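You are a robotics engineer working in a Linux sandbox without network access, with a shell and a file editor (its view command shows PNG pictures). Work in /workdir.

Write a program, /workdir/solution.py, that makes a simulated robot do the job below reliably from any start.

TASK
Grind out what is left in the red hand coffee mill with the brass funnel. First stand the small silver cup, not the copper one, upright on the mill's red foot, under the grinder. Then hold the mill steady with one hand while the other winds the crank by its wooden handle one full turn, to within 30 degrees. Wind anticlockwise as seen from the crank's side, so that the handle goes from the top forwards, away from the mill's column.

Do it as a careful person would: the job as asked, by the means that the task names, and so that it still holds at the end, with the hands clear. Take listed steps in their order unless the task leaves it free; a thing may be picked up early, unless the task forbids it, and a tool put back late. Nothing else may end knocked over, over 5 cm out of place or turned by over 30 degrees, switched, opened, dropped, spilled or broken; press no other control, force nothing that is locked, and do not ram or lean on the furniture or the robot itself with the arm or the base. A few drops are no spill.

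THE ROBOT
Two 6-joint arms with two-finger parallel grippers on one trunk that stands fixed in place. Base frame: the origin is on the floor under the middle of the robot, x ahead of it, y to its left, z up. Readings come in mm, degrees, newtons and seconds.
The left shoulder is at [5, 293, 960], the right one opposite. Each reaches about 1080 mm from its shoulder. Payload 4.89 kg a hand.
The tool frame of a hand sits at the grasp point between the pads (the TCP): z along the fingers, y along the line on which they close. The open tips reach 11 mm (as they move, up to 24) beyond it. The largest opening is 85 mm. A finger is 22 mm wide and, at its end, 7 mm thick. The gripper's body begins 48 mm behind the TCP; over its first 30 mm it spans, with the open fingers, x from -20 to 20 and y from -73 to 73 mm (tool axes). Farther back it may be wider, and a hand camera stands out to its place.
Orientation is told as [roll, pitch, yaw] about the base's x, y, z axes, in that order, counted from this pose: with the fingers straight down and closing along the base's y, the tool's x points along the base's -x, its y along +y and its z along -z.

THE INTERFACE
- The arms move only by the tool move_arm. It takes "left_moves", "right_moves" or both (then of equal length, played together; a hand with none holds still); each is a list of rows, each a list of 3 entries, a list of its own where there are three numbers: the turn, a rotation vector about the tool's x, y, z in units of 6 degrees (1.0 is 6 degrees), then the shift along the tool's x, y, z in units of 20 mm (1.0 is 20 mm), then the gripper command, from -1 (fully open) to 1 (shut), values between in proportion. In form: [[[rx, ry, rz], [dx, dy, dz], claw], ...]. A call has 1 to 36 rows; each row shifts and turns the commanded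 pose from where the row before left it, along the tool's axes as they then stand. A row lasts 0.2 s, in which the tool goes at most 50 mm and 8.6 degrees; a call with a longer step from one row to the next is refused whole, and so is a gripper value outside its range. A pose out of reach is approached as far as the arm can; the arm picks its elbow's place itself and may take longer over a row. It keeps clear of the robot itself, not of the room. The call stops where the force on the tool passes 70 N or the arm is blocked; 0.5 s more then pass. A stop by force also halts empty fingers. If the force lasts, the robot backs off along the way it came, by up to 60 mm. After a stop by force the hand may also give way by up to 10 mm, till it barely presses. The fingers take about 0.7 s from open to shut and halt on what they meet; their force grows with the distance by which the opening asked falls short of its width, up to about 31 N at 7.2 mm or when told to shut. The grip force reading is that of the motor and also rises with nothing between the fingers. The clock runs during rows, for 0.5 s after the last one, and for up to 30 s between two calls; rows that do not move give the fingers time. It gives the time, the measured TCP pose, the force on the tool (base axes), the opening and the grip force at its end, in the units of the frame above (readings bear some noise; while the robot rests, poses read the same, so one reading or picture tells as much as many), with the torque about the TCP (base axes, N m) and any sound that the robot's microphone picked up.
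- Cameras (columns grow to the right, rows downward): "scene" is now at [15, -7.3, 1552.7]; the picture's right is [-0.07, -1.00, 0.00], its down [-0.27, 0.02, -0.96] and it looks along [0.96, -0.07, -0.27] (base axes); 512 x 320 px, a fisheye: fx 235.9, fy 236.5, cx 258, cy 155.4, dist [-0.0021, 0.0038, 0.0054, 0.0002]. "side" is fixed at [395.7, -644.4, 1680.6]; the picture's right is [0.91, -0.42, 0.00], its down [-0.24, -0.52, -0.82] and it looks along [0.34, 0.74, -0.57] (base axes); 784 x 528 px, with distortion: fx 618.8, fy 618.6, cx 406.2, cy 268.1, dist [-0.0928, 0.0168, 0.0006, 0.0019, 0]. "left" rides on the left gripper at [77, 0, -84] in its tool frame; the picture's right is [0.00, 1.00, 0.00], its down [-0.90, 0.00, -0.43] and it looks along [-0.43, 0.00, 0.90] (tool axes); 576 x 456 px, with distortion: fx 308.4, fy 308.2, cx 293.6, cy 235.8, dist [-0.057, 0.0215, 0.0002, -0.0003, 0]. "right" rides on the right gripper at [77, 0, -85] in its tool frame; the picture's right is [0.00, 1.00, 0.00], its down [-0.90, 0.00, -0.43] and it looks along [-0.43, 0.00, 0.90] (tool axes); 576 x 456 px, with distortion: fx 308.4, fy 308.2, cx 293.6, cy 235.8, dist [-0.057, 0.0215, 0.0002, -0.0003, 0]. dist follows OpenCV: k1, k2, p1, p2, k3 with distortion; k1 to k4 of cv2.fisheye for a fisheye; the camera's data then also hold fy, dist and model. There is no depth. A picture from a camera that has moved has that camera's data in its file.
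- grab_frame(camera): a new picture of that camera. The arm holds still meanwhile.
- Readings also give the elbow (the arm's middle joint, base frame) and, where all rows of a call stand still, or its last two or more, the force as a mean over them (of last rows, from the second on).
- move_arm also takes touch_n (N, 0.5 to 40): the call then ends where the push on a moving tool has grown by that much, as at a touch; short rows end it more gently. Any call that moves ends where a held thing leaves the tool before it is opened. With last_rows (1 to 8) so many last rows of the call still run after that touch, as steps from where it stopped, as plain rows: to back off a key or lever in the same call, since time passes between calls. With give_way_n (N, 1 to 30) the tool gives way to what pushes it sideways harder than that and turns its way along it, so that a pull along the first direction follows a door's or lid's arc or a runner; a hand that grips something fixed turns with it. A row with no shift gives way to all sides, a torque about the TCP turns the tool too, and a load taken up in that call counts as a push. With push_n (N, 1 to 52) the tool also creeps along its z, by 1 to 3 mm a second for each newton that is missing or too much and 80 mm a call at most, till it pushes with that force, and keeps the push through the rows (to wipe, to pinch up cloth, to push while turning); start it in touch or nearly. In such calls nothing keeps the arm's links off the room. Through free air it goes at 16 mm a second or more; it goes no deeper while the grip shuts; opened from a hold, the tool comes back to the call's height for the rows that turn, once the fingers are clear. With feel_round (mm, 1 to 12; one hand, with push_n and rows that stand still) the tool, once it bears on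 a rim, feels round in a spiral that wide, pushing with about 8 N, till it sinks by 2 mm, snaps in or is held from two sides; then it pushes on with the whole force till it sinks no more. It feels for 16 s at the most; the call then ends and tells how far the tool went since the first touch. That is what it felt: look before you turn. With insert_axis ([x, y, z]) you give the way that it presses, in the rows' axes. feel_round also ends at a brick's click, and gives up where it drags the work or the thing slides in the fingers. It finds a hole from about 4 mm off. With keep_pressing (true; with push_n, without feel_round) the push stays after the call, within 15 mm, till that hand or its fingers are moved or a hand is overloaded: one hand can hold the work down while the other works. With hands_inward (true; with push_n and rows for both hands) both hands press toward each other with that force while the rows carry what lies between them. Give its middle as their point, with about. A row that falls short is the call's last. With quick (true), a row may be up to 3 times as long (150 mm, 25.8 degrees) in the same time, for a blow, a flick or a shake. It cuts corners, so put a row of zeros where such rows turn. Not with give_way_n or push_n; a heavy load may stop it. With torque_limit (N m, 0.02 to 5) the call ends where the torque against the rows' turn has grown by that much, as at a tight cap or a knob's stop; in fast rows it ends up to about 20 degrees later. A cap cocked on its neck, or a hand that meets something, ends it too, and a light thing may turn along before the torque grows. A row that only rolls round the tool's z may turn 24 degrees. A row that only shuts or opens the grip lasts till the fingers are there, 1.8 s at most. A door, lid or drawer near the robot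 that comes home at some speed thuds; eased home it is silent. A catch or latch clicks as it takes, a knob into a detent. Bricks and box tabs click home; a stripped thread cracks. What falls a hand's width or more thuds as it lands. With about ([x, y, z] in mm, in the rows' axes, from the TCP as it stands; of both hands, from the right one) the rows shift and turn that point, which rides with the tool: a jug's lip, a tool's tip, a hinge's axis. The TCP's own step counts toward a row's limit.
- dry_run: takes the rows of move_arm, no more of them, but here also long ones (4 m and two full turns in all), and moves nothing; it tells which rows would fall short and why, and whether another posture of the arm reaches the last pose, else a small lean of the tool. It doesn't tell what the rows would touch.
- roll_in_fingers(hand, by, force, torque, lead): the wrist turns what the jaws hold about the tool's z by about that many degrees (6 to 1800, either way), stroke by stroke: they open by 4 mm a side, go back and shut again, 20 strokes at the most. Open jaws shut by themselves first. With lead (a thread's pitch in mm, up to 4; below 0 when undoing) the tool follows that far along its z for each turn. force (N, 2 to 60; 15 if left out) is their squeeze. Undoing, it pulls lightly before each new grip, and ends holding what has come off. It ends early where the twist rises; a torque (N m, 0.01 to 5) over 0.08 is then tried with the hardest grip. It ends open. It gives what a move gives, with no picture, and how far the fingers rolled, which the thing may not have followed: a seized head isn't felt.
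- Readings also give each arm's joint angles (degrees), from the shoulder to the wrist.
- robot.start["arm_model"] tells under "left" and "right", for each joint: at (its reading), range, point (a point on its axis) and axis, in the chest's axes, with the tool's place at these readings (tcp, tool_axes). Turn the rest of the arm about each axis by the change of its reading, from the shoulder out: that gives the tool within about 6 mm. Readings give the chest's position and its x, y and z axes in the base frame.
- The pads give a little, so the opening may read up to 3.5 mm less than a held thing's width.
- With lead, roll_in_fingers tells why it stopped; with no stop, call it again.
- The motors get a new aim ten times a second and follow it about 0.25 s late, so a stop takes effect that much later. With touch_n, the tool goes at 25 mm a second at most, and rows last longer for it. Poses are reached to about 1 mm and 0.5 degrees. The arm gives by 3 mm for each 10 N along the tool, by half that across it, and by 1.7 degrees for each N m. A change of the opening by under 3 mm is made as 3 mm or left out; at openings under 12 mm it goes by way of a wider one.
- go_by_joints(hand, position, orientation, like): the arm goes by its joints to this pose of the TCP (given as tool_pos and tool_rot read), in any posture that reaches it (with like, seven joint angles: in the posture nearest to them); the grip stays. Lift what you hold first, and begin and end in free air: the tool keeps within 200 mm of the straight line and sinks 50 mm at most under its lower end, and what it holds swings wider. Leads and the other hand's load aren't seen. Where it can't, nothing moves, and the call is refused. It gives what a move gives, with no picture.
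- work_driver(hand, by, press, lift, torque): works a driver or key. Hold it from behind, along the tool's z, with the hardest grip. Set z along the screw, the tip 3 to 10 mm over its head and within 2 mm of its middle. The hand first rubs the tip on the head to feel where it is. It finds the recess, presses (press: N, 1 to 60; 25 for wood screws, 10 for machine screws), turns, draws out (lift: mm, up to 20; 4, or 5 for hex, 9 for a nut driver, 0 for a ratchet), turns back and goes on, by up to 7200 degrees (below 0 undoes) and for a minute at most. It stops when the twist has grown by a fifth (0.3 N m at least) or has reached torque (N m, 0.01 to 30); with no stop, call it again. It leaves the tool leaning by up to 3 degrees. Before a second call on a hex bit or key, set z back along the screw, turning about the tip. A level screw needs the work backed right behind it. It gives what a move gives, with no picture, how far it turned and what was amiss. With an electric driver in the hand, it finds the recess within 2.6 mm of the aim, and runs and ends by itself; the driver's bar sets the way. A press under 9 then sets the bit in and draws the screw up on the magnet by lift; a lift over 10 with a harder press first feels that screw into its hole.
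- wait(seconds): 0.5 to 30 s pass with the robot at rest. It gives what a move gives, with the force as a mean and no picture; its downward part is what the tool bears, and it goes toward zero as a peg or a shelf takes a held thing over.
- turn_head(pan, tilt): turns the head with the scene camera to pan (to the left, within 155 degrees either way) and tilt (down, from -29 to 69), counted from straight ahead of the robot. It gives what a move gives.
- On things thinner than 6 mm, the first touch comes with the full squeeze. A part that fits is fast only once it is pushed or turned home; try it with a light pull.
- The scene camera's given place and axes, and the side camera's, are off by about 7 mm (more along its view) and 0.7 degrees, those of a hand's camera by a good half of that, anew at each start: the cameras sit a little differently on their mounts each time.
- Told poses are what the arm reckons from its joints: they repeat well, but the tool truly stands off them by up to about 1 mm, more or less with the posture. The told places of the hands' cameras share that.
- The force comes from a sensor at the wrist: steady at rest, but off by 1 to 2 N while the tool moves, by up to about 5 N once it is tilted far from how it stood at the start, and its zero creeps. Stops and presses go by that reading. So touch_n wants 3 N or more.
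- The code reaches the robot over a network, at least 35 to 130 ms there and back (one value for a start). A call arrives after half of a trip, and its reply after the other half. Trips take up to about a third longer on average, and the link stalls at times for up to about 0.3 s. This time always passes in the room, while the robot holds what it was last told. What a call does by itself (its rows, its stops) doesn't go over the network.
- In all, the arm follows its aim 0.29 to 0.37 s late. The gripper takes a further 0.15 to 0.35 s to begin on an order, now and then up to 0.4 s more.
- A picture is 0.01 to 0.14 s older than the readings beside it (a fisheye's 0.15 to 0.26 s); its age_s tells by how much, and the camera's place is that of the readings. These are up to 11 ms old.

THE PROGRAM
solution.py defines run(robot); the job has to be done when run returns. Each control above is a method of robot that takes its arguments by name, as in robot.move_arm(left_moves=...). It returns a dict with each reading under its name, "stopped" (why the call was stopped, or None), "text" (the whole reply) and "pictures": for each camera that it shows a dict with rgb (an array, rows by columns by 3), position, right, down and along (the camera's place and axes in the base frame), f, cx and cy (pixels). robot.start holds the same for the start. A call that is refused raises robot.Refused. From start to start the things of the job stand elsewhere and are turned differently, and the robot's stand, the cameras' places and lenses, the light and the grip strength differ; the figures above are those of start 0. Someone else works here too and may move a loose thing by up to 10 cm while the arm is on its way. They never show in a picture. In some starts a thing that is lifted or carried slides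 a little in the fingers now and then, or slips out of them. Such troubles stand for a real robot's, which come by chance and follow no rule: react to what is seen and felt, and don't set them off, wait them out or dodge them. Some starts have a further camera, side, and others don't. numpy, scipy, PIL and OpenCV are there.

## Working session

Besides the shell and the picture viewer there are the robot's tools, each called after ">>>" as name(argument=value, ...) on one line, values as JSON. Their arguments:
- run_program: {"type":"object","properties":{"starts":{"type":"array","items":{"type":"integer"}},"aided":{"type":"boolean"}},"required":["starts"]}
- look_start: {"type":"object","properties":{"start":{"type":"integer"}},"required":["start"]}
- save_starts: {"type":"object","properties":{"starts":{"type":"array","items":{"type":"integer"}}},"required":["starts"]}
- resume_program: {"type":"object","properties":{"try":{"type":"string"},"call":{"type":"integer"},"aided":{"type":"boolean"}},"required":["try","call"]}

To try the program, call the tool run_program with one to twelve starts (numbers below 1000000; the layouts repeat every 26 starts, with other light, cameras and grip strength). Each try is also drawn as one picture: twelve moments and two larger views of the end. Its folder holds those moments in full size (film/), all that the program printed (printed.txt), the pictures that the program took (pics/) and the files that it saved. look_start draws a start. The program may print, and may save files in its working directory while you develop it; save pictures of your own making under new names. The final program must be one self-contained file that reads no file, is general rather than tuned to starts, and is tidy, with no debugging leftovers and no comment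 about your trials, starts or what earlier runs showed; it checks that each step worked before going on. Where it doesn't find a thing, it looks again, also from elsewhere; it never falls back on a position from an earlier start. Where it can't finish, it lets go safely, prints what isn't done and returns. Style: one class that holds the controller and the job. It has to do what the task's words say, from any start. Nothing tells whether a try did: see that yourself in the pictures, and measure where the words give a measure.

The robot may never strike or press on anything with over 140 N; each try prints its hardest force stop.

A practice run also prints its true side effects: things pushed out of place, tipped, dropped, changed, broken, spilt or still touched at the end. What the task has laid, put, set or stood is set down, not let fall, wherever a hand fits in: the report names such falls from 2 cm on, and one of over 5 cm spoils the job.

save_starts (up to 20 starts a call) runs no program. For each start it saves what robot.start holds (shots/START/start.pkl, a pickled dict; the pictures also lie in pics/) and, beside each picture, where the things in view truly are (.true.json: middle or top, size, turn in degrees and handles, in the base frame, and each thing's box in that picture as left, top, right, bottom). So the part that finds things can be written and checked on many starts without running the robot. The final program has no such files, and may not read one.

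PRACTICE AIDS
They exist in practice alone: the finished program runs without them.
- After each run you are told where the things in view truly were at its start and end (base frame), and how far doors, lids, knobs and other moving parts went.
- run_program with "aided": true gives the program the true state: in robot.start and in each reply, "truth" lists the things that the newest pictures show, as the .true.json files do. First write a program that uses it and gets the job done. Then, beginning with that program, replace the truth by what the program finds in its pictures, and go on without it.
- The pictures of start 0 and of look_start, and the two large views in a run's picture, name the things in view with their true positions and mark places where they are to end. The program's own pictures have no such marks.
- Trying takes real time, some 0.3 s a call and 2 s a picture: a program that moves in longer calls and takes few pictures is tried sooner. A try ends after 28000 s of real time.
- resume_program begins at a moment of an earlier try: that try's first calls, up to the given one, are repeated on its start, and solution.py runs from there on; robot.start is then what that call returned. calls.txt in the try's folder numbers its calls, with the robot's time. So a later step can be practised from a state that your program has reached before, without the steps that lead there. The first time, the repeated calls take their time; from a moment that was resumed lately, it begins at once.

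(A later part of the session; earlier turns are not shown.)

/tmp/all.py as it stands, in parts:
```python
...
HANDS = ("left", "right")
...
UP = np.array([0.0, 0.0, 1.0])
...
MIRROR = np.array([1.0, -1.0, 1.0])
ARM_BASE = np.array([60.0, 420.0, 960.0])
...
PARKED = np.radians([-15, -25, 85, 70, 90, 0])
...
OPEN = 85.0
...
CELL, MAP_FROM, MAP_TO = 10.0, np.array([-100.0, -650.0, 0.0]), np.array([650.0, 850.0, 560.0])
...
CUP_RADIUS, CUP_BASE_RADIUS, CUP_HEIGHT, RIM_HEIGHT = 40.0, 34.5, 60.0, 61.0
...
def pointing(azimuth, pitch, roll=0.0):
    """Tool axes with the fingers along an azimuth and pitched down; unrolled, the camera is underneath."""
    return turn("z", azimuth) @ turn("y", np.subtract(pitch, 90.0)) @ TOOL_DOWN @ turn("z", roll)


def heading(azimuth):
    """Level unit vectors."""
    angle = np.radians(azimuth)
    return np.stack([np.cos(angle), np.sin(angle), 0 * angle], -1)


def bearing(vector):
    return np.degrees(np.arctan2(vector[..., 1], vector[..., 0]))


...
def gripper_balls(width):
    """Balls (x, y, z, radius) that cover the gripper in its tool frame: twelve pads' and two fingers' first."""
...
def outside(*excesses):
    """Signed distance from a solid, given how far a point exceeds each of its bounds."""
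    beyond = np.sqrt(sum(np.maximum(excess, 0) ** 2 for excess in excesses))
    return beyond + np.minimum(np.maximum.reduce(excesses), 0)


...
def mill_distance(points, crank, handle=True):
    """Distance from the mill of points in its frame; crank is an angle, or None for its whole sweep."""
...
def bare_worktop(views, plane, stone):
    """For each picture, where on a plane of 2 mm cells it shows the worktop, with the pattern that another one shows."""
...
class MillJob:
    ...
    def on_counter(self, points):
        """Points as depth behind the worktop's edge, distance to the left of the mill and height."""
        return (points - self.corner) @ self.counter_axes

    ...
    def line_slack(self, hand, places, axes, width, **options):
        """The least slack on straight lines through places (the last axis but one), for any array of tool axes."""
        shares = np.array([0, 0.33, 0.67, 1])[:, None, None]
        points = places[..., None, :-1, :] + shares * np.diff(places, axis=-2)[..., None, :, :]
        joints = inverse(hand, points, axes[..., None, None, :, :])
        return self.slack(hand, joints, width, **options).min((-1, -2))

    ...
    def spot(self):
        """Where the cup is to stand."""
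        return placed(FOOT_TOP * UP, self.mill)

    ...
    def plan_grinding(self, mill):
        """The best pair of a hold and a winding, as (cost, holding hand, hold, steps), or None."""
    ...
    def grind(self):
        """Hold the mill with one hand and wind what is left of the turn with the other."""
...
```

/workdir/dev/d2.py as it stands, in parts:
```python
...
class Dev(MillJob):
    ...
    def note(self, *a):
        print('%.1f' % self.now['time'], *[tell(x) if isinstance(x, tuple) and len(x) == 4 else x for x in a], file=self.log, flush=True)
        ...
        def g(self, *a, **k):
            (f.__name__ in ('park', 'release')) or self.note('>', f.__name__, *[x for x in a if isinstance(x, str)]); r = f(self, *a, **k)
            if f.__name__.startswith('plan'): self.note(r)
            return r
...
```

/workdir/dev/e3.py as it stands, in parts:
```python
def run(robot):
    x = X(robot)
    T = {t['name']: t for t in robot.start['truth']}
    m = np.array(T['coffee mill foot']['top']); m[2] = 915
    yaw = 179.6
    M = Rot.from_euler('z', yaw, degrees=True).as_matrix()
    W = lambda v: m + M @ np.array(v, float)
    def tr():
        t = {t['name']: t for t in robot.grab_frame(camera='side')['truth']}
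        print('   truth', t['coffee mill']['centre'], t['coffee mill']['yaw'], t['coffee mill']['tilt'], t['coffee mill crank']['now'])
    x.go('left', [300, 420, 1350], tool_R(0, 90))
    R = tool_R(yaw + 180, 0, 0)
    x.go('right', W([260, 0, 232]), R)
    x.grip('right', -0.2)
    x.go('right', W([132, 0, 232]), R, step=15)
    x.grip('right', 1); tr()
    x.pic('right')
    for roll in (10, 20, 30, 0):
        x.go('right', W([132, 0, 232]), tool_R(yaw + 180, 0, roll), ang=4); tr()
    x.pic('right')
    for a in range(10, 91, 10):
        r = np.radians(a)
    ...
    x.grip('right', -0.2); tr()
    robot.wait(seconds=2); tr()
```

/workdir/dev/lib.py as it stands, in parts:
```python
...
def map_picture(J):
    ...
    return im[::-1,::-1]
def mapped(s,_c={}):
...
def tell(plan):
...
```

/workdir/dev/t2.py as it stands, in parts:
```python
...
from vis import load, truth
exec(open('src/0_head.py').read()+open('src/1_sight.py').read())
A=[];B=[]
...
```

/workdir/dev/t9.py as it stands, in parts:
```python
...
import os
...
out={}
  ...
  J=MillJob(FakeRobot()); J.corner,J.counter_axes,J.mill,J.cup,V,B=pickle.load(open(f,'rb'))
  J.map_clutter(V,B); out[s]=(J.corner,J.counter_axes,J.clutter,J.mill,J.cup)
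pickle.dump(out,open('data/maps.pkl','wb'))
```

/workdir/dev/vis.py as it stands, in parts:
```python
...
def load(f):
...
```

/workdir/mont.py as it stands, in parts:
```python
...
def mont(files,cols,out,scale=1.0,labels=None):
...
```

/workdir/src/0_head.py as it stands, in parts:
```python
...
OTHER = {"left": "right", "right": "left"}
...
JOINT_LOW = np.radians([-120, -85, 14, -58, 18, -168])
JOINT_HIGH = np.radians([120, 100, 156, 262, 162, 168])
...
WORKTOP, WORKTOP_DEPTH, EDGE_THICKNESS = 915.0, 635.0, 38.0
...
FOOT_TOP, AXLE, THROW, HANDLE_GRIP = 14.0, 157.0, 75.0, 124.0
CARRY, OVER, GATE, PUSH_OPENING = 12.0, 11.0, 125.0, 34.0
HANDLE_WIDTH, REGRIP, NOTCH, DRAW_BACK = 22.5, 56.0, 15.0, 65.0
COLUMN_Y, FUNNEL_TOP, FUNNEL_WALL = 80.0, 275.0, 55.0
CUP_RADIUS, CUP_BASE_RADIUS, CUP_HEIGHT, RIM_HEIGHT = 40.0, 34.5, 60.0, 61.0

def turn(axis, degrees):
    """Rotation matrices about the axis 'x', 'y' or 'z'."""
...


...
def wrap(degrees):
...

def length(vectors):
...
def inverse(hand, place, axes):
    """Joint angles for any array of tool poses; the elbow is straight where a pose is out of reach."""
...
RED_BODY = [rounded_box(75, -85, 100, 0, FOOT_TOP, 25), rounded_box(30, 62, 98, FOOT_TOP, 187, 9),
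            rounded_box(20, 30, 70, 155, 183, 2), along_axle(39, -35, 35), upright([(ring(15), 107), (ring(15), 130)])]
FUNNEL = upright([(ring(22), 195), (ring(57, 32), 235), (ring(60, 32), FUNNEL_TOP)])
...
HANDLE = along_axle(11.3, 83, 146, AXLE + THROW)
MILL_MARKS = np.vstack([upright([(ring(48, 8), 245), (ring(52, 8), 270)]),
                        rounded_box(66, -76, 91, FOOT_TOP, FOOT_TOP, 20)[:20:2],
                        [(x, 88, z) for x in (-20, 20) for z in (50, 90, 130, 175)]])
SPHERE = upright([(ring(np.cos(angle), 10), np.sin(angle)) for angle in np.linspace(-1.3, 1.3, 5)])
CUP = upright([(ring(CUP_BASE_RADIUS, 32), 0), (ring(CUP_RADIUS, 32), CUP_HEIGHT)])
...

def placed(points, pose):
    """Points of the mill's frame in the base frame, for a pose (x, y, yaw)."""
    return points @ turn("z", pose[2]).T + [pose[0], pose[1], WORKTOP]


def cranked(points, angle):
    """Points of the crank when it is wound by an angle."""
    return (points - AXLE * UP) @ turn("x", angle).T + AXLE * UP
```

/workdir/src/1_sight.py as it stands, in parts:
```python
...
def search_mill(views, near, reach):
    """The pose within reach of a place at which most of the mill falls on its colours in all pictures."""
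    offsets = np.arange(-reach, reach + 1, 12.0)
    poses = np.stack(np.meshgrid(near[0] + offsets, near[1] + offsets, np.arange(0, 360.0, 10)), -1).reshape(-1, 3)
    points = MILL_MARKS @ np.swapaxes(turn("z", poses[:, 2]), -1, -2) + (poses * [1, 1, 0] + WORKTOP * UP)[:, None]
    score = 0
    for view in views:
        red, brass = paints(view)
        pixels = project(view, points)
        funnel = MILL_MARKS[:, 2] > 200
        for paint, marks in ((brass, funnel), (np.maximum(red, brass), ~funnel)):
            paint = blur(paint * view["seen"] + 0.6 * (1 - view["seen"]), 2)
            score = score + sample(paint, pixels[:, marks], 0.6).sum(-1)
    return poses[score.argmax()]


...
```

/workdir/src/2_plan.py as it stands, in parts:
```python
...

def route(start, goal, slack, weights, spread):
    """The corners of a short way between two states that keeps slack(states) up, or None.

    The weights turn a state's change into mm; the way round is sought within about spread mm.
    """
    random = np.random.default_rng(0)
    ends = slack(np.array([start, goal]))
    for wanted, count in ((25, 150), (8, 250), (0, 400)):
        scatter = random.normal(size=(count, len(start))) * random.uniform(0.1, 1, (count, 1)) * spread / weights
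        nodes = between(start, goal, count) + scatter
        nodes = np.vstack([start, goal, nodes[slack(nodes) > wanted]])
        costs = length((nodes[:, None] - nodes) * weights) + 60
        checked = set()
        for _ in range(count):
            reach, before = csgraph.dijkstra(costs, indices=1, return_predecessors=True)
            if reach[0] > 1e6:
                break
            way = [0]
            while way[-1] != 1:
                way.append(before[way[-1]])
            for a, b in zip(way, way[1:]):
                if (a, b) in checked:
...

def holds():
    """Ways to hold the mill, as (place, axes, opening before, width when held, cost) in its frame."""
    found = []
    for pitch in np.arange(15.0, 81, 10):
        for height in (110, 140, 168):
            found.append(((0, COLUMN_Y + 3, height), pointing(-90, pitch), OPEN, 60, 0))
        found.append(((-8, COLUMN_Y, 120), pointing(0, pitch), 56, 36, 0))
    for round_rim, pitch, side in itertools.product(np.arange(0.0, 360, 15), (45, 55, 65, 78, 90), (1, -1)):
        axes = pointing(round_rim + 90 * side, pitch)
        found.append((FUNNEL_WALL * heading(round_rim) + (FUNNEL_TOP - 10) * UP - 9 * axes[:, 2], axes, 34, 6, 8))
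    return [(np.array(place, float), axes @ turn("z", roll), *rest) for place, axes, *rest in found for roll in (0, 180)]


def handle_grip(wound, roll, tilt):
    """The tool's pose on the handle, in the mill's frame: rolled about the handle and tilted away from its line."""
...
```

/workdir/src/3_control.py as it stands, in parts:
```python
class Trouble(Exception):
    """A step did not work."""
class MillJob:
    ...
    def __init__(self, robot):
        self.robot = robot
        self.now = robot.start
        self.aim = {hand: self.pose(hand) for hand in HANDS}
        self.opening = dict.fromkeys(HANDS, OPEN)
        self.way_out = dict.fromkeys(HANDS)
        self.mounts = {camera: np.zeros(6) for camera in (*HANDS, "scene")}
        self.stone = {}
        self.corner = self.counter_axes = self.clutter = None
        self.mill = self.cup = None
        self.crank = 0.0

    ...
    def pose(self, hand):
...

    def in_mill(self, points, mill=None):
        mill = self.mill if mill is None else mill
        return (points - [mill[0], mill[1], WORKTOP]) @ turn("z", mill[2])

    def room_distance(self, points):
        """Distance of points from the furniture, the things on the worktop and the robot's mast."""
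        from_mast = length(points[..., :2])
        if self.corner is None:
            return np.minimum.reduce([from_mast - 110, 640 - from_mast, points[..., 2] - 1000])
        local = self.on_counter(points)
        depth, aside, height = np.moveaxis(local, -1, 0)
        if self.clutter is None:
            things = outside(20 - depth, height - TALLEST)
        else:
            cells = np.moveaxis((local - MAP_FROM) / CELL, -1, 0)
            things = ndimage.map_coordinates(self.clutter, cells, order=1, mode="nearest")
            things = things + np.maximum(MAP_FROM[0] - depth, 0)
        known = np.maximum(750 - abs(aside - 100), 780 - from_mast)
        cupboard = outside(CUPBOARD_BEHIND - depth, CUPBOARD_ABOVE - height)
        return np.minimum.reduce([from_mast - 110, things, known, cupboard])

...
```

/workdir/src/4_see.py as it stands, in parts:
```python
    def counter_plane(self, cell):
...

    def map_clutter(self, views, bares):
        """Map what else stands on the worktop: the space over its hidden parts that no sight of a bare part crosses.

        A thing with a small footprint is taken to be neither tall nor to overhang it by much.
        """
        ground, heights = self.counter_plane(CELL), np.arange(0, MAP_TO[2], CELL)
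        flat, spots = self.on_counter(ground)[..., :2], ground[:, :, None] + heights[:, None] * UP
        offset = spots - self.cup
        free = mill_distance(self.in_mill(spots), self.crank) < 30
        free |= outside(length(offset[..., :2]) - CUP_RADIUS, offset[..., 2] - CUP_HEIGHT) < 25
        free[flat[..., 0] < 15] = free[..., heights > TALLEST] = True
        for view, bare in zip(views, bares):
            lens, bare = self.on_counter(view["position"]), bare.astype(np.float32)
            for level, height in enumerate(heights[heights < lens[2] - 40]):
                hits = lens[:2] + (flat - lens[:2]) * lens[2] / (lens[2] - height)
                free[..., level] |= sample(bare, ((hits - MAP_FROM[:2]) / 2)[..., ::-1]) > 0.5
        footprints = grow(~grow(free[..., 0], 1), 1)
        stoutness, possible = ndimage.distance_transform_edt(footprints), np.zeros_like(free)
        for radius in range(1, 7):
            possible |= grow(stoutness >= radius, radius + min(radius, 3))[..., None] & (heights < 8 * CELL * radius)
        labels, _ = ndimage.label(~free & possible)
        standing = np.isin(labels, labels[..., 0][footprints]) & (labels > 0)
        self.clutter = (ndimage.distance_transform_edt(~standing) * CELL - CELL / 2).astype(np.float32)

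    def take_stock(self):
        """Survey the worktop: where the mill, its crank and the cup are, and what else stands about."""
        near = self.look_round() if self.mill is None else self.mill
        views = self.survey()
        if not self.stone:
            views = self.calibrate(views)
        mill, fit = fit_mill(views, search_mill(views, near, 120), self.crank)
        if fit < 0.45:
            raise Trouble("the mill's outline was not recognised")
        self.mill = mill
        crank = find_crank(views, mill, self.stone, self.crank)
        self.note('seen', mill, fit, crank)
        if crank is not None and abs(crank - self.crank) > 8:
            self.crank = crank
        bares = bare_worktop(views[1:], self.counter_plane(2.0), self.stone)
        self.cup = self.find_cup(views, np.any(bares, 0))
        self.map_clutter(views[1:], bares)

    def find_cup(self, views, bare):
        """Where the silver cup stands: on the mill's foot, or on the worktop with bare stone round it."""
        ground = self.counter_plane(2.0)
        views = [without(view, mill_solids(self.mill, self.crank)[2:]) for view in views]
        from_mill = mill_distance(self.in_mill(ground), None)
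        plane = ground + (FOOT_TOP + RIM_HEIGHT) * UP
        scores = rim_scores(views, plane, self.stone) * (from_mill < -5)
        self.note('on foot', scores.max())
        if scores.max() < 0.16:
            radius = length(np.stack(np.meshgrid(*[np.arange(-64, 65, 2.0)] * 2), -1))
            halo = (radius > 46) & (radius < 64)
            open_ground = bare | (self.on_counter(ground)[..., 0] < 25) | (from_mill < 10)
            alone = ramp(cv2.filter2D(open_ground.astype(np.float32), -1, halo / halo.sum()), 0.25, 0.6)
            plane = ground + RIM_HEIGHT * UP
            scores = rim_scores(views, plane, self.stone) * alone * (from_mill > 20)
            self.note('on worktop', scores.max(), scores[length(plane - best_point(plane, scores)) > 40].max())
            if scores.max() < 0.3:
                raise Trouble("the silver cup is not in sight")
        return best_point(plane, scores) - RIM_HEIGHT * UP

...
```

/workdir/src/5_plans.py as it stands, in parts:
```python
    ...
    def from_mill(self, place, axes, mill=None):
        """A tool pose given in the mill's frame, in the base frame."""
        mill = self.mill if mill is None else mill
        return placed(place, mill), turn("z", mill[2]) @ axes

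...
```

View /workdir/v/a.png

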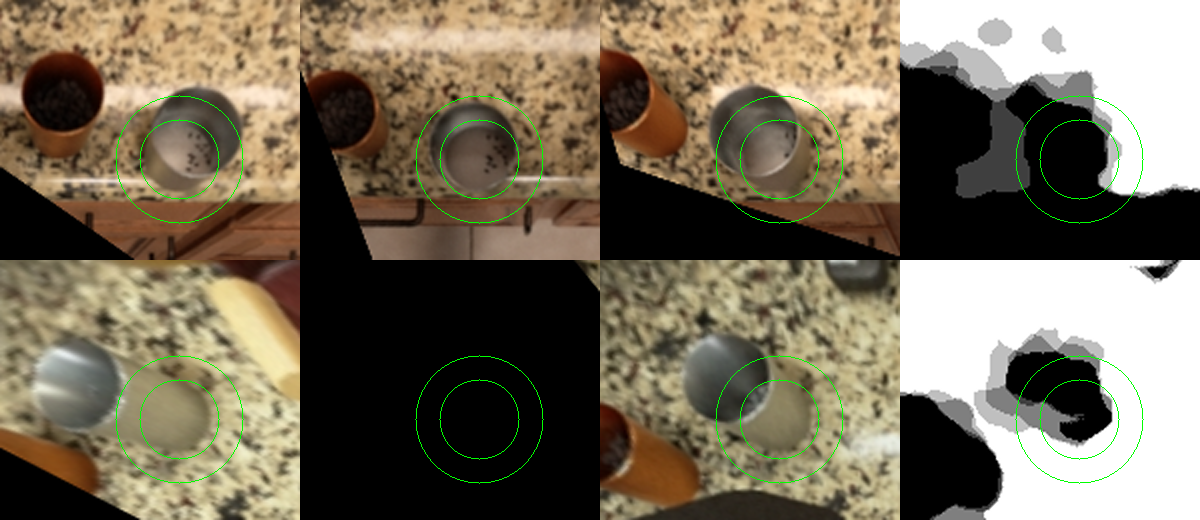

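```bash
cd /workdir && cat > dev/t18.py <<'E'
exec(open('/workdir/dev/lib.py').read())
az=np.arange(-180.,180,10); parked=(PARKED,OPEN)
for s in range(26):
  J=mapped(s); out=[]
  for off in [np.zeros(3)]+[25*heading(a) for a in range(0,360,90)]:
    best=(-99,)
    for hand in HANDS:
      for pitch in (25,32,40,50):
        for side in (1,-1):
          axes=pointing(az,pitch)
          at=lambda c: c+side*38.5*heading(az+90)+(CUP_HEIGHT+2)*UP-9*axes[...,2]
          a,b=at(J.spot()+off),at(J.spot())
          way=np.stack([a-45*axes[...,2],a,b,b-45*axes[...,2]],-2)
          p=J.line_slack(hand,way,axes,24,other=parked,cup=False); i=p.argmax()
          best=max(best,(p[i],hand[0],pitch,side,az[i]))
    out.append(best)
  print(s,'%.0f %s p%d %d az%.0f'%out[0],[int(o[0]) for o in out[1:]])
E
python dev/t18.py
```

```text
0 7 r p25 -1 az0 [1, 6, 6, 6]
1 7 r p25 1 az-30 [6, 6, 6, -3]
2 7 l p25 1 az-40 [6, 6, 6, -4]
3 7 r p25 1 az-10 [6, 6, 6, -1]
4 7 r p25 1 az-80 [6, 6, 3, -6]
5 5 r p25 1 az-110 [4, 1, -9, -4]
6 7 l p25 1 az-40 [6, 6, 6, -4]
7 7 r p25 1 az-40 [2, 6, 6, -5]
8 7 r p25 1 az-30 [5, 6, 6, 4]
9 7 r p25 1 az-90 [6, 6, 4, -5]
10 7 r p25 1 az-30 [1, 6, 6, -4]
11 7 r p25 1 az-30 [6, 6, 6, -2]
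12 7 l p25 -1 az-120 [6, 6, 6, -3]
13 7 r p25 1 az0 [3, 6, 6, 6]
14 7 r p25 1 az-10 [2, 6, 6, 6]
15 7 l p25 1 az0 [3, 6, 6, 6]
16 7 r p25 1 az0 [0, 6, 6, 5]
17 7 l p25 -1 az-70 [6, 6, 6, -3]
18 7 r p25 -1 az-50 [5, 6, 6, 3]
19 6 l p25 1 az-20 [0, 5, 5, -3]
20 7 l p25 1 az-20 [1, 6, 6, 6]
21 7 r p25 1 az-30 [6, 6, 6, 3]
22 7 l p25 1 az-60 [6, 6, 6, -1]
23 7 l p25 1 az-90 [6, 6, 4, -5]
24 7 r p25 1 az0 [0, 6, 6, 4]
25 6 l p25 1 az-70 [4, 0, 1, -8]
```

```bash
cd /workdir && python - <<'E'
exec(open('/workdir/dev/lib.py').read())
for s in range(26):
    corner,axes,mill,cup,_,B=pickle.load(open(f'data/b{s}.pkl','rb'))
    b=np.any(B,0); out=[]
    for a0,a1 in ((-150,50),(50,250),(250,450)):
        sh=b[:,(a0+650)//2:(a1+650)//2].mean(1); out.append(int(MAP_FROM[0]+2*np.argmax(sh>0.3)))
    e=corner@axes[:,0]
    print(s,round(e),round(bearing(axes[:,0]),1),out,round(e+np.median(out)),end=' | ' if s%2==0 else '\n')
E
cat > dev/t19.py <<'E'
exec(open('/workdir/dev/lib.py').read())
for s in (4,5):
  J=mapped(s); inward=bearing(J.counter_axes[:,0]); L=J.on_counter(ARM_BASE); print(s,'left base',L.round(),'right',J.on_counter(ARM_BASE*MIRROR).round())
  for depth in (50,65,80):
    for left in (120,200,280):
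      row=[]
      for yaw in (165,180,195):
        p=J.corner+J.counter_axes@(depth,left,0); g=J.plan_grinding(np.array([p[0],p[1],inward+yaw])); row.append('  -' if g is None else '%3.0f'%g[0]); last=g or None
      print(depth,left,*row,tell(last)[:150])
E
python dev/t19.py
```

```text
0 613 0.3 [-10, -8, -6] 605 | 1 608 -0.8 [-6, -14, -10] 598
2 714 0.0 [-16, -18, -12] 698 | 3 780 0.3 [-32, -30, -24] 750
4 817 -44.8 [-10, -4, -4] 813 | 5 814 -44.7 [-8, -10, -4] 806
6 612 -0.8 [-8, -14, -12] 600 | 7 613 -0.4 [-8, -12, -10] 603
8 665 -0.6 [-10, -14, -14] 651 | 9 928 -46.1 [-16, -18, -22] 910
10 615 -45.2 [-16, -18, -16] 599 | 11 657 -0.1 [144, -2, -2] 655
12 665 -1.1 [-8, -16, -12] 653 | 13 718 0.2 [-16, -20, -12] 702
14 789 -0.5 [-38, -44, -38] 751 | 15 613 -0.6 [-14, -14, -16] 599
16 766 -0.9 [-14, -20, -16] 750 | 17 710 -0.2 [-6, -8, -8] 702
18 766 -0.7 [-10, -18, -16] 750 | 19 664 -0.1 [-12, -14, -14] 650
20 664 -0.3 [-12, -16, -12] 652 | 21 714 0.1 [-14, -14, -12] 700
22 614 -0.2 [-6, -4, -2] 610 | 23 666 -0.5 [-8, -8, -10] 658
24 708 -0.3 [0, -2, -2] 706 | 25 612 0.1 [-8, -10, -8] 604
4 left base [-1070.   359.    45.] right [-478. -237.   45.]
50 120 175   -   - NONE
50 200 133 146   - NONE
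50 280 122 122 154 154 right hold [  0.  83. 110.] az-90 p25 w60 | * 0-75(ψ0 β30) 75-165(ψ-120 β30) 165-240(ψ-180 β30) 240-300(ψ135 β30) 300-360(ψ90 β30) *
65 120 224   -   - NONE
65 200 160 177   - NONE
65 280 143 141 211 211 right hold [  0.  83. 168.] az-90 p55 w60 | * 0-75(ψ0 β30) 75-150(ψ-105 β30) 150-210(ψ-165 β30) 210-240(ψ165 β30) 240-255(ψ150 β30) 255-285(ψ135 β
80 120   -   -   - NONE
80 200 223 253   - NONE
80 280 190 172   - NONE
5 left base [-1066.   608.    45.] right [-476.   10.   45.]
50 120   -   -   - NONE
50 200   -   -   - NONE
50 280   -   -   - NONE
65 120   -   -   - NONE
65 200   -   -   - NONE
65 280   -   -   - NONE
80 120   -   -   - NONE
80 200   -   -   - NONE
80 280   -   -   - NONE
```

```bash
cd /workdir && python - <<'E'
p='src/4_see.py'; s=open(p).read()
s=s.replace('''        bares = bare_worktop(views[1:], self.counter_plane(2.0), self.stone)
        self.cup''','''        bares = self.settle_edge(bare_worktop(views[1:], self.counter_plane(2.0), self.stone))
        self.cup''')
s=s.replace('''    def map_clutter(self, views, bares):''','''    def settle_edge(self, bares):
        """Move the worktop's frame to where its pattern begins; returns the maps of bare stone in the new frame."""
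        shares = np.any(bares, 0).mean(1)
        cells = np.argmax(shares > 0.4 * shares[:100].max()) + int(MAP_FROM[0] / 2)
        self.corner = self.corner + 2.0 * cells * self.counter_axes[:, 0]
        return np.roll(bares, -cells, 1)

    def map_clutter(self, views, bares):''')
s=s.replace("free[flat[..., 0] < 15]","free[flat[..., 0] < 25]").replace("(self.on_counter(ground)[..., 0] < 25)","(self.on_counter(ground)[..., 0] < 35)")
open(p,'w').write(s)
p='dev/t9.py'; s=open(p).read()
s=s.replace("  J.map_clutter(V,B);","  B=J.settle_edge(B); print(round(J.corner@J.counter_axes[:,0]),end=' '); J.map_clutter(V,B);")
open(p,'w').write(s)
E
python dev/t9.py; cat > dev/t19.py <<'E'
exec(open('/workdir/dev/lib.py').read())
for s in (5,):
  J=mapped(s); inward=bearing(J.counter_axes[:,0]); L=J.on_counter(ARM_BASE); print(s,'left base',L.round(),'right',J.on_counter(ARM_BASE*MIRROR).round())
  for depth in (50,65,80):
    for left in (260,320,380,440):
      row=[]
      for yaw in (135,150,165,180):
        p=J.corner+J.counter_axes@(depth,left,0); g=J.plan_grinding(np.array([p[0],p[1],inward+yaw])); row.append('  -' if g is None else '%3.0f'%g[0]); last=g or None
      print(depth,left,*row,tell(last)[:50])
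S=(4,5,9)
mont([map_picture(mapped(s)).copy() for s in S],3,'v/a.png',labels=S)
E
python dev/t19.py
```

```text
607 600 702 752 811 808 604 605 653 912 601 657 657 704 753 603 754 704 754 652 654 702 610 658 708 606 5 left base [-1060.   608.    45.] right [-470.   10.   45.]
50 260   -   -   -   - NONE
50 320   - 220 245   - NONE
50 380   - 160 145 214 214 right hold [  0.  83. 168.] az-90 p25 w60 | * 
50 440   - 147 123 141 141 right hold [  0.  83. 168.] az-90 p25 w60 | * 
65 260   -   -   -   - NONE
65 320   -   -   -   - NONE
65 380   -   - 175   - NONE
65 440   -   - 143 161 161 right hold [  0.  83. 168.] az-90 p25 w60 | * 
80 260   -   -   -   - NONE
80 320   -   -   -   - NONE
80 380   -   - 239   - NONE
80 440   -   - 179 204 204 right hold [  0.  83. 168.] az-90 p25 w60 | * 
```

View /workdir/v/a.png

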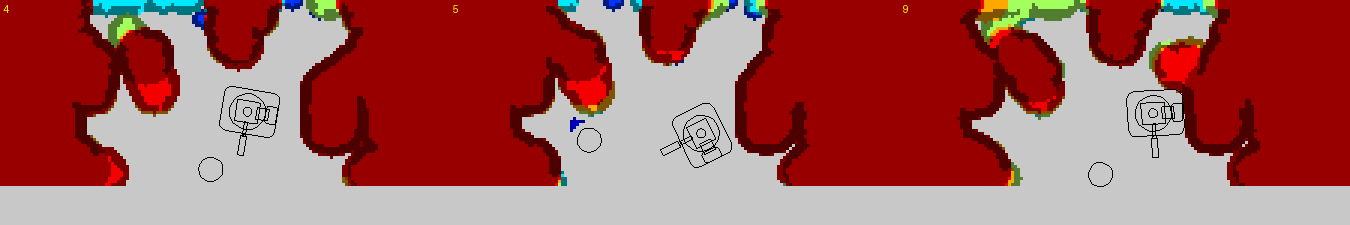

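```bash
cd /workdir && cp -r src data/src_018 && python - <<'E'
def edit(p,pairs):
    s=open(p).read()
    for a,b in pairs:
        if isinstance(a,tuple):
            i=s.index(a[0]); j=s.index(a[1],i) if a[1] else len(s); s=s[:i]+b+s[j:]
        else:
            assert s.count(a)==1,(p,a,s.count(a)); s=s.replace(a,b)
    open(p,'w').write(s)
open('dev/ed.py','w').write('''def edit(p,pairs):
    p='/workdir/src/'+p if '/' not in p else p
    s=open(p).read()
    for a,b in pairs:
        if isinstance(a,tuple):
            i=s.index(a[0]); j=s.index(a[1],i) if a[1] else len(s); s=s[:i]+b+s[j:]
        else:
            assert s.count(a)==1,(p,a,s.count(a)); s=s.replace(a,b)
    open(p,'w').write(s)
''')
edit('src/0_head.py',[
(('def placed(points, pose):','def cranked'),'''def placed(points, pose):
    """Points of the mill's frame in the base frame, for any array of poses (x, y, yaw)."""
    x_axis, y_axis = heading(pose[..., 2]), heading(pose[..., 2] + 90)
    return pose * [1, 1, 0] + points[..., :1] * x_axis + points[..., 1:2] * y_axis + (points[..., 2:] + WORKTOP) * UP


'''),
("CARRY, OVER, GATE, PUSH_OPENING = 12.0, 11.0, 125.0, 34.0","CARRY, PUSH_OPENING, PINCH_OPENING = 11.0, 34.0, 28.0"),
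("COLUMN_Y, FUNNEL_TOP, FUNNEL_WALL = 80.0, 275.0, 55.0","COLUMN_Y, FUNNEL_TOP, FUNNEL_WALL = 80.0, 275.0, 55.0\nPIVOT_Y, DRAG_WEIGHTS, LEAST_DEPTH = -65.0, np.array([1, 1, 1.85]), 50.0"),
("SPHERE = ","MILL_BOUNDS = np.vstack([RED_BODY[0][20::2], [(x, y, FOOT_TOP) for x in (-75, 75) for y in (-15, 30)],\n                         [(0, -85, FOOT_TOP), (0, 100, FOOT_TOP), (0, 100, 180)], FUNNEL[-32::4]])\nSPHERE = "),
])
edit('src/1_sight.py',[
("    points = MILL_MARKS @ np.swapaxes(turn(\"z\", poses[:, 2]), -1, -2) + (poses * [1, 1, 0] + WORKTOP * UP)[:, None]","    points = placed(MILL_MARKS, poses[:, None])"),
])
edit('src/2_plan.py',[
("def route(start, goal, slack, weights, spread):","def route(start, goal, slack, weights, spread, allowed=None):"),
("the way round is sought within about spread mm.\n","the way round is sought within about spread mm.\n    allowed(states) tells which pairs of states may be joined at all.\n"),
("        checked = set()\n","        if allowed:\n            costs[~allowed(nodes)] = 1e9\n        checked = set()\n"),
("def holds():",'''def trailing(states):
    """Between which states (its pivot's x and y, yaw) the mill follows a hand on its column, as a cart would."""
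    steps = states[:, None] - states
    skid = abs((steps * heading(states[:, 2])).sum(-1))
    return np.maximum(skid, skid.T) < 0.3 * length(steps * DRAG_WEIGHTS)


def lengthwise(poses, distance):
    """Poses (x, y, yaw) of the mill, shifted along its y."""
    return poses + distance * heading(poses[..., 2] + 90)


def drag_grips():
    """Grips so low on the column that the mill slides without tipping: (place, axes, opening before, width)."""
    found = []
    for pitch, roll in itertools.product((20.0, 35.0, 50.0), (0, 180)):
        found.append((np.array([0, COLUMN_Y + 3, 95]), pointing(-90, pitch, roll), OPEN, 60))
        found += [(np.array([0, COLUMN_Y, 105]), pointing(azimuth, pitch, roll), 56, 36) for azimuth in (0, 180)]
    return found


def holds():'''),
])
edit('src/3_control.py',[
(("    def in_mill(self","    def room_distance"),'''    def in_mill(self, points, mill=None):
        mill = self.mill if mill is None else mill
        offset, cos, sin = points - mill * [1, 1, 0], np.cos(np.radians(mill[..., 2])), np.sin(np.radians(mill[..., 2]))
        x, y, z = np.moveaxis(offset, -1, 0)
        return np.stack([x * cos + y * sin, y * cos - x * sin, z - WORKTOP], -1)

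'''),
("        self.mill = self.cup = None\n","        self.mill = self.home = self.cup = None\n"),
])
edit('src/5_plans.py',[
("turn(\"z\", mill[2]) @ axes","turn(\"z\", mill[..., 2]) @ axes"),
])
open('src/5_plans.py','a').write('''
    def mill_slack(self, mills):
        """By how much the mill clears the things round it and keeps on the worktop, in each of some poses."""
        bounds = placed(np.vstack([MILL_BOUNDS, cranked(HANDLE[::5], self.crank)]), mills[:, None])
        depth = self.on_counter(placed(np.zeros(3), mills))[:, 0]
        return np.minimum(self.room_distance(bounds).min(1) - 14, depth - LEAST_DEPTH + 5)

    def plan_drag(self, goal):
        """A hand, its grip on the column and the states through which it drags the mill to a goal; or None."""
        ends = np.array([self.mill, [*goal[:2], self.mill[2] + wrap(goal[2] - self.mill[2])]])
        shared, options = dict(other=(PARKED, OPEN), cup=False), []
        for hand, grip in itertools.product(HANDS, drag_grips()):
            place, axes, opening, _ = grip
            way = np.array([place - DRAW_BACK * axes[:, 2], place])
            slack = min(self.line_slack(hand, *self.from_mill(way, axes, end), opening, mill=end, **shared) for end in ends)
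            if slack > 0:
                options.append((slack, hand, grip))
        for _, hand, grip in sorted(options, key=lambda option: -option[0])[:3]:
            def slack(states):
                mills = lengthwise(states, -PIVOT_Y)
                joints = inverse(hand, *self.from_mill(*grip[:2], mills))
                arm = self.slack(hand, joints, grip[3], mill=mills[:, None], touch=True, **shared)
                return np.minimum(3 * arm, self.mill_slack(mills))

            way = route(*lengthwise(ends, PIVOT_Y), slack, DRAG_WEIGHTS, 90, trailing)
            if way is not None:
                return hand, grip, way
        return None

    def rough_room(self, winder, mills):
        """For many poses of the mill, the room that the winding hand has at worst, if the other one reaches a hold."""
        def reached(hand, places, axes, poses):
            joints = inverse(hand, *self.from_mill(places, axes, poses))
            return joints, ((joints > JOINT_LOW) & (joints < JOINT_HIGH)).all(-1)

        places, axes = (np.array([hold[i] for hold in holds()[::3]]) for i in (0, 1))
        room = np.where(reached(OTHER[winder], places, axes, mills[:, None])[1].sum(1) > 3, 40.0, -1.0)
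        rolls, tilts = np.meshgrid(np.arange(0, 360, 30.0), [-60, -30, -15, 0, 15, 30, 60])
        for wound in (0, 270, 180, 90):
            poses = mills[room > 0]
            joints, able = reached(winder, *handle_grip(wound, rolls.ravel(), tilts.ravel()), poses[:, None])
            slack = np.full(able.shape, -1.0)
            slack[able] = self.slack(winder, joints[able], REGRIP, other=False, crank=wound, handle=False, cup=False,
                                     mill=poses[np.nonzero(able)[0], None])
            room[room > 0] = np.minimum(room[room > 0], np.sort(slack, 1)[:, -4:].mean(1))
        return room

    def plan_workplace(self):
        """A drag that takes the mill to a place nearby where the hands can grind."""
        spots = np.stack(np.meshgrid(LEAST_DEPTH + np.array([0, 20, 50, 90, 140]), np.arange(-150, 451, 25.0), 0), -1)
        spots = (self.corner + spots.reshape(-1, 3) @ self.counter_axes.T) * [1, 1, 0]
        mills = (spots[:, None] + (self.mill[2] + np.arange(-75, 76, 15.0))[:, None] * UP).reshape(-1, 3)
        mills = mills[self.mill_slack(mills) > 0]
        room = np.maximum(*(self.rough_room(winder, mills) for winder in HANDS))
        mills, room = mills[room > 0], room[room > 0]
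        tolls = length((mills - self.mill) * DRAG_WEIGHTS) / 4 + 600 / self.on_counter(mills)[:, 0]
        options = []
        for index in np.argsort(tolls + 1500 / (room + 3))[:12]:
            plan = self.plan_grinding(mills[index])
            self.note(self.on_counter(mills[index])[:2].round(), wrap(mills[index][2] - self.mill[2]).round(), room[index].round(), plan and round(plan[0]))
            if plan is not None:
                options.append((plan[0] + tolls[index], index))
        for _, index in sorted(options):
            drag = self.plan_drag(mills[index])
            if drag is not None:
                return drag
        raise Trouble("the two hands cannot reach the mill and its crank together")
''')
E
cat > dev/t20.py <<'E'
exec(open('/workdir/dev/lib.py').read())
def show_drag(J,d):
    hand,grip,way=d; z=grip[1][:,2]
    print('\n  ->',hand,grip[0],f"az{bearing(z):.0f} p{np.degrees(np.arcsin(-z[2])):.0f}",[ (*J.on_counter(m)[:2].round().astype(int).tolist(),round(wrap(m[2]-bearing(J.counter_axes[:,0])))) for m in lengthwise(way,-PIVOT_Y)])
for s in map(int,sys.argv[1:]):
  J=mapped(s); J.cup=J.spot(); t=time.time(); print('==',s)
  try:
    d=J.plan_workplace(); show_drag(J,d); print('%.0fs'%(time.time()-t))
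    home=J.mill; J.mill=lengthwise(d[2][-1],-PIVOT_Y); print(tell(J.plan_grinding(J.mill))); show_drag(J,J.plan_drag(home))
  except Trouble as e: print(e,'%.0fs'%(time.time()-t))
E
python dev/t20.py 0 15 4 5 9
```

```text
== 0
[100.  25.] -45.0 30.0 86 | [100.  -0.] -45.0 29.0 90 | [70. 25.] -30.0 29.0 96 | [100.  50.] -45.0 30.0 82 | [70. 50.] -30.0 30.0 93 | [100.  75.] -30.0 29.0 93 | [140.  75.] -45.0 30.0 82 | [70.  0.] -45.0 30.0 88 | [70. 75.] -15.0 29.0 110 | [100. -25.] -60.0 31.0 83 | [100.  -0.] -60.0 31.0 83 | [100. 100.] -15.0 29.0 110 | the two hands cannot reach the mill and its crank together 24s
== 15
[140. -50.] -45.0 31.0 145 | [100. -25.] -30.0 30.0 127 | [100. -50.] -30.0 30.0 113 | [190.  -0.] -60.0 31.0 None | [190. -25.] -60.0 31.0 244 | [100. -25.] -45.0 31.0 160 | [100.   0.] -45.0 30.0 190 | [140.  -0.] -60.0 31.0 None | [140. -25.] -60.0 31.0 236 | [140.  25.] -60.0 31.0 None | [100. -50.] -45.0 31.0 142 | [ 70. -25.] -15.0 30.0 86 | the two hands cannot reach the mill and its crank together 10s
== 4
[ 50. 250.] 0.0 7.0 118 | [ 50. 275.] 0.0 8.0 117 | [ 50. 225.] 0.0 7.0 121 | [ 50. 300.] 0.0 8.0 114 | [ 50. 275.] 15.0 8.0 122 | [ 50. 200.] 0.0 7.0 125 | [ 50. 300.] 15.0 8.0 119 | [ 50. 250.] 15.0 7.0 130 | [ 50. 325.] 0.0 8.0 113 | [ 50. 325.] 15.0 8.0 117 | [ 50. 175.] 0.0 5.0 134 | [ 50. 225.] 15.0 5.0 144 | the two hands cannot reach the mill and its crank together 10s
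== 5
[ 50. 350.] 45.0 2.0 164 | [ 50. 325.] 45.0 2.0 195 | 
  -> right [ 0. 83. 95.] az-90 p35 [(199, 6, 116), (204, 63, 71), (82, 166, 44), (86, 211, 176), (95, 348, -146), (50, 350, 161)]
1s
164 right hold [  0.  83. 168.] az-90 p25 w60 | * 0-75(ψ-60 β15) 75-165(ψ-135 β30) 165-255(ψ165 β30) 255-300(ψ120 β30) 300-360(ψ75 β15) *

  -> right [ 0. 83. 95.] az-90 p35 [(50, 350, 161), (47, 321, 165), (64, 298, -169), (209, 66, 41), (199, 6, 116)]
== 9
the two hands cannot reach the mill and its crank together 0s
```

```bash
cd /workdir && python - <<'E'
exec(open('/workdir/dev/lib.py').read())
for s,(d,a,y) in ((0,(100,50,-45)),(15,(70,-25,-15)),(4,(50,250,0)),(5,(50,350,45))):
    J=mapped(s); J.cup=J.spot(); p=J.corner+J.counter_axes@(d,a,0); goal=np.array([p[0],p[1],J.mill[2]+y]); ends=np.array([J.mill,goal])
    print(s,J.on_counter(J.mill)[:2].round(),wrap(J.mill[2]-bearing(J.counter_axes[:,0])).round(),'mill slack',J.mill_slack(ends).round())
    for hand in HANDS:
      for g in drag_grips():
        place,axes,opening,w=g; way=np.array([place - DRAW_BACK * axes[:, 2], place]); z=axes[:,2]
        sl=[J.line_slack(hand,*J.from_mill(way,axes,e),opening,mill=e,other=(PARKED,OPEN),cup=False) for e in ends]
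        if sl[0]>-15: print('  ',hand,f"az{bearing(z):.0f} p{np.degrees(np.arcsin(-z[2])):.0f}",'cam up' if axes[2,0]>0 else '',np.round(sl))
E
```

```text
0 [120.   0.] -91.0 mill slack [11. 43.]
   left az0 p20  [  -5. -147.]
   left az0 p20 cam up [  -5. -147.]
   left az0 p35  [ -11. -147.]
   left az0 p35 cam up [ -11. -147.]
15 [165.  -1.] -117.0 mill slack [37. 25.]
4 [271.  18.] 171.0 mill slack [47.  5.]
   right az180 p20  [-5. -5.]
   right az180 p35  [-11. -11.]
5 [199.   6.] 116.0 mill slack [43.  5.]
   right az-90 p20  [11. 11.]
   right az180 p20  [-5. -5.]
   right az-90 p20 cam up [11. 11.]
   right az180 p20 cam up [-5. -5.]
   right az-90 p35  [11. 11.]
   right az180 p35  [-11. -11.]
   right az-90 p35 cam up [11. 11.]
   right az180 p35 cam up [-11. -11.]
   right az-90 p50  [-6. -6.]
   right az-90 p50 cam up [4. 4.]
```

```bash
cd /workdir && python - <<'E'
exec(open('/workdir/dev/lib.py').read())
def gap(place,axes,opening,width):
    out=[]
    for w,backs,touch in ((opening,(0,20,40,65),0),(width,(0,),1)):
        B=gripper_balls(w); P=np.array([place-b*axes[:,2]+B[:,:3]@axes.T for b in backs]); m=np.full(len(B),3.); m[:14]=-40 if touch else 0
        out+= [(mill_distance(P,0.)-B[:,3]-m).min(),(P[...,2]-B[:,3]-5).min(),(outside(length(P[...,:2])-40,P[...,2]-74)-B[:,3]-4).min()]
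    return min(out),int(np.argmin(out))
for az in (180,0):
  for pitch in (10,20,30,40):
    for roll in (0,):
      r=[(gap(np.array([x*(1 if az else -1),COLUMN_Y+y,z]),pointing(az,pitch,roll),o,36),x,y,z,o) for x in (8,14,20) for y in (0,) for z in range(60,125,5) for o in (50,56)]
      print('side',az,pitch,[(round(g[0]),g[1],x,z,o) for g,x,y,z,o in sorted(r)[::-1][:5]])
for pitch in (5,15,25,35,45):
    r=[(gap(np.array([0,y,z]),pointing(90,pitch,0),85,70),y,z) for y in (-14,-18,-22,-26) for z in range(135,170,5)]
    print('drum',pitch,[(round(g[0]),g[1],y,z) for g,y,z in sorted(r,key=lambda r:(-round(r[0][0]),r[2],-r[1]))[:5]])
E
grep -n "tip\|drag" dev/e3.py dev/e4.py | head -20
```

```text
side 180 10 [(9, 2, 20, 100, 56), (7, 0, 20, 105, 56), (6, 3, 14, 100, 56), (6, 0, 20, 105, 50), (6, 0, 20, 100, 50)]
side 180 20 [(6, 0, 20, 100, 50), (6, 0, 20, 100, 56), (4, 0, 20, 105, 50), (4, 2, 20, 95, 50), (3, 0, 20, 105, 56)]
side 180 30 [(2, 2, 20, 95, 50), (2, 0, 20, 100, 50), (1, 0, 20, 100, 56), (1, 2, 20, 95, 56), (0, 3, 14, 95, 56)]
side 180 40 [(0, 0, 20, 95, 50), (0, 2, 20, 90, 50), (-1, 2, 20, 85, 50), (-1, 0, 20, 95, 56), (-2, 2, 20, 80, 50)]
side 0 10 [(9, 2, 20, 100, 56), (7, 0, 20, 105, 56), (6, 3, 14, 100, 56), (6, 0, 20, 105, 50), (6, 0, 20, 100, 50)]
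side 0 20 [(6, 0, 20, 100, 50), (6, 0, 20, 100, 56), (4, 0, 20, 105, 50), (4, 2, 20, 95, 50), (3, 0, 20, 105, 56)]
side 0 30 [(2, 2, 20, 95, 50), (2, 0, 20, 100, 50), (1, 0, 20, 100, 56), (1, 2, 20, 95, 56), (0, 3, 14, 95, 56)]
side 0 40 [(0, 0, 20, 95, 50), (0, 2, 20, 90, 50), (-1, 2, 20, 85, 50), (-1, 0, 20, 95, 56), (-2, 2, 20, 80, 50)]
drum 5 [(6, 0, -18, 135), (6, 0, -22, 135), (6, 0, -26, 135), (6, 0, -22, 140), (6, 0, -26, 140)]
drum 15 [(6, 0, -22, 135), (6, 0, -26, 135), (6, 0, -22, 140), (6, 0, -26, 140), (6, 0, -26, 145)]
drum 25 [(6, 0, -26, 135), (6, 0, -26, 140), (6, 0, -26, 145), (6, 0, -26, 150), (6, 0, -26, 160)]
drum 35 [(2, 0, -26, 135), (0, 0, -26, 140), (-1, 0, -26, 145), (-1, 0, -26, 150), (-1, 0, -26, 155)]
drum 45 [(-16, 0, -26, 135), (-17, 0, -26, 140), (-17, 0, -26, 145), (-17, 0, -26, 150), (-17, 0, -26, 155)]
```

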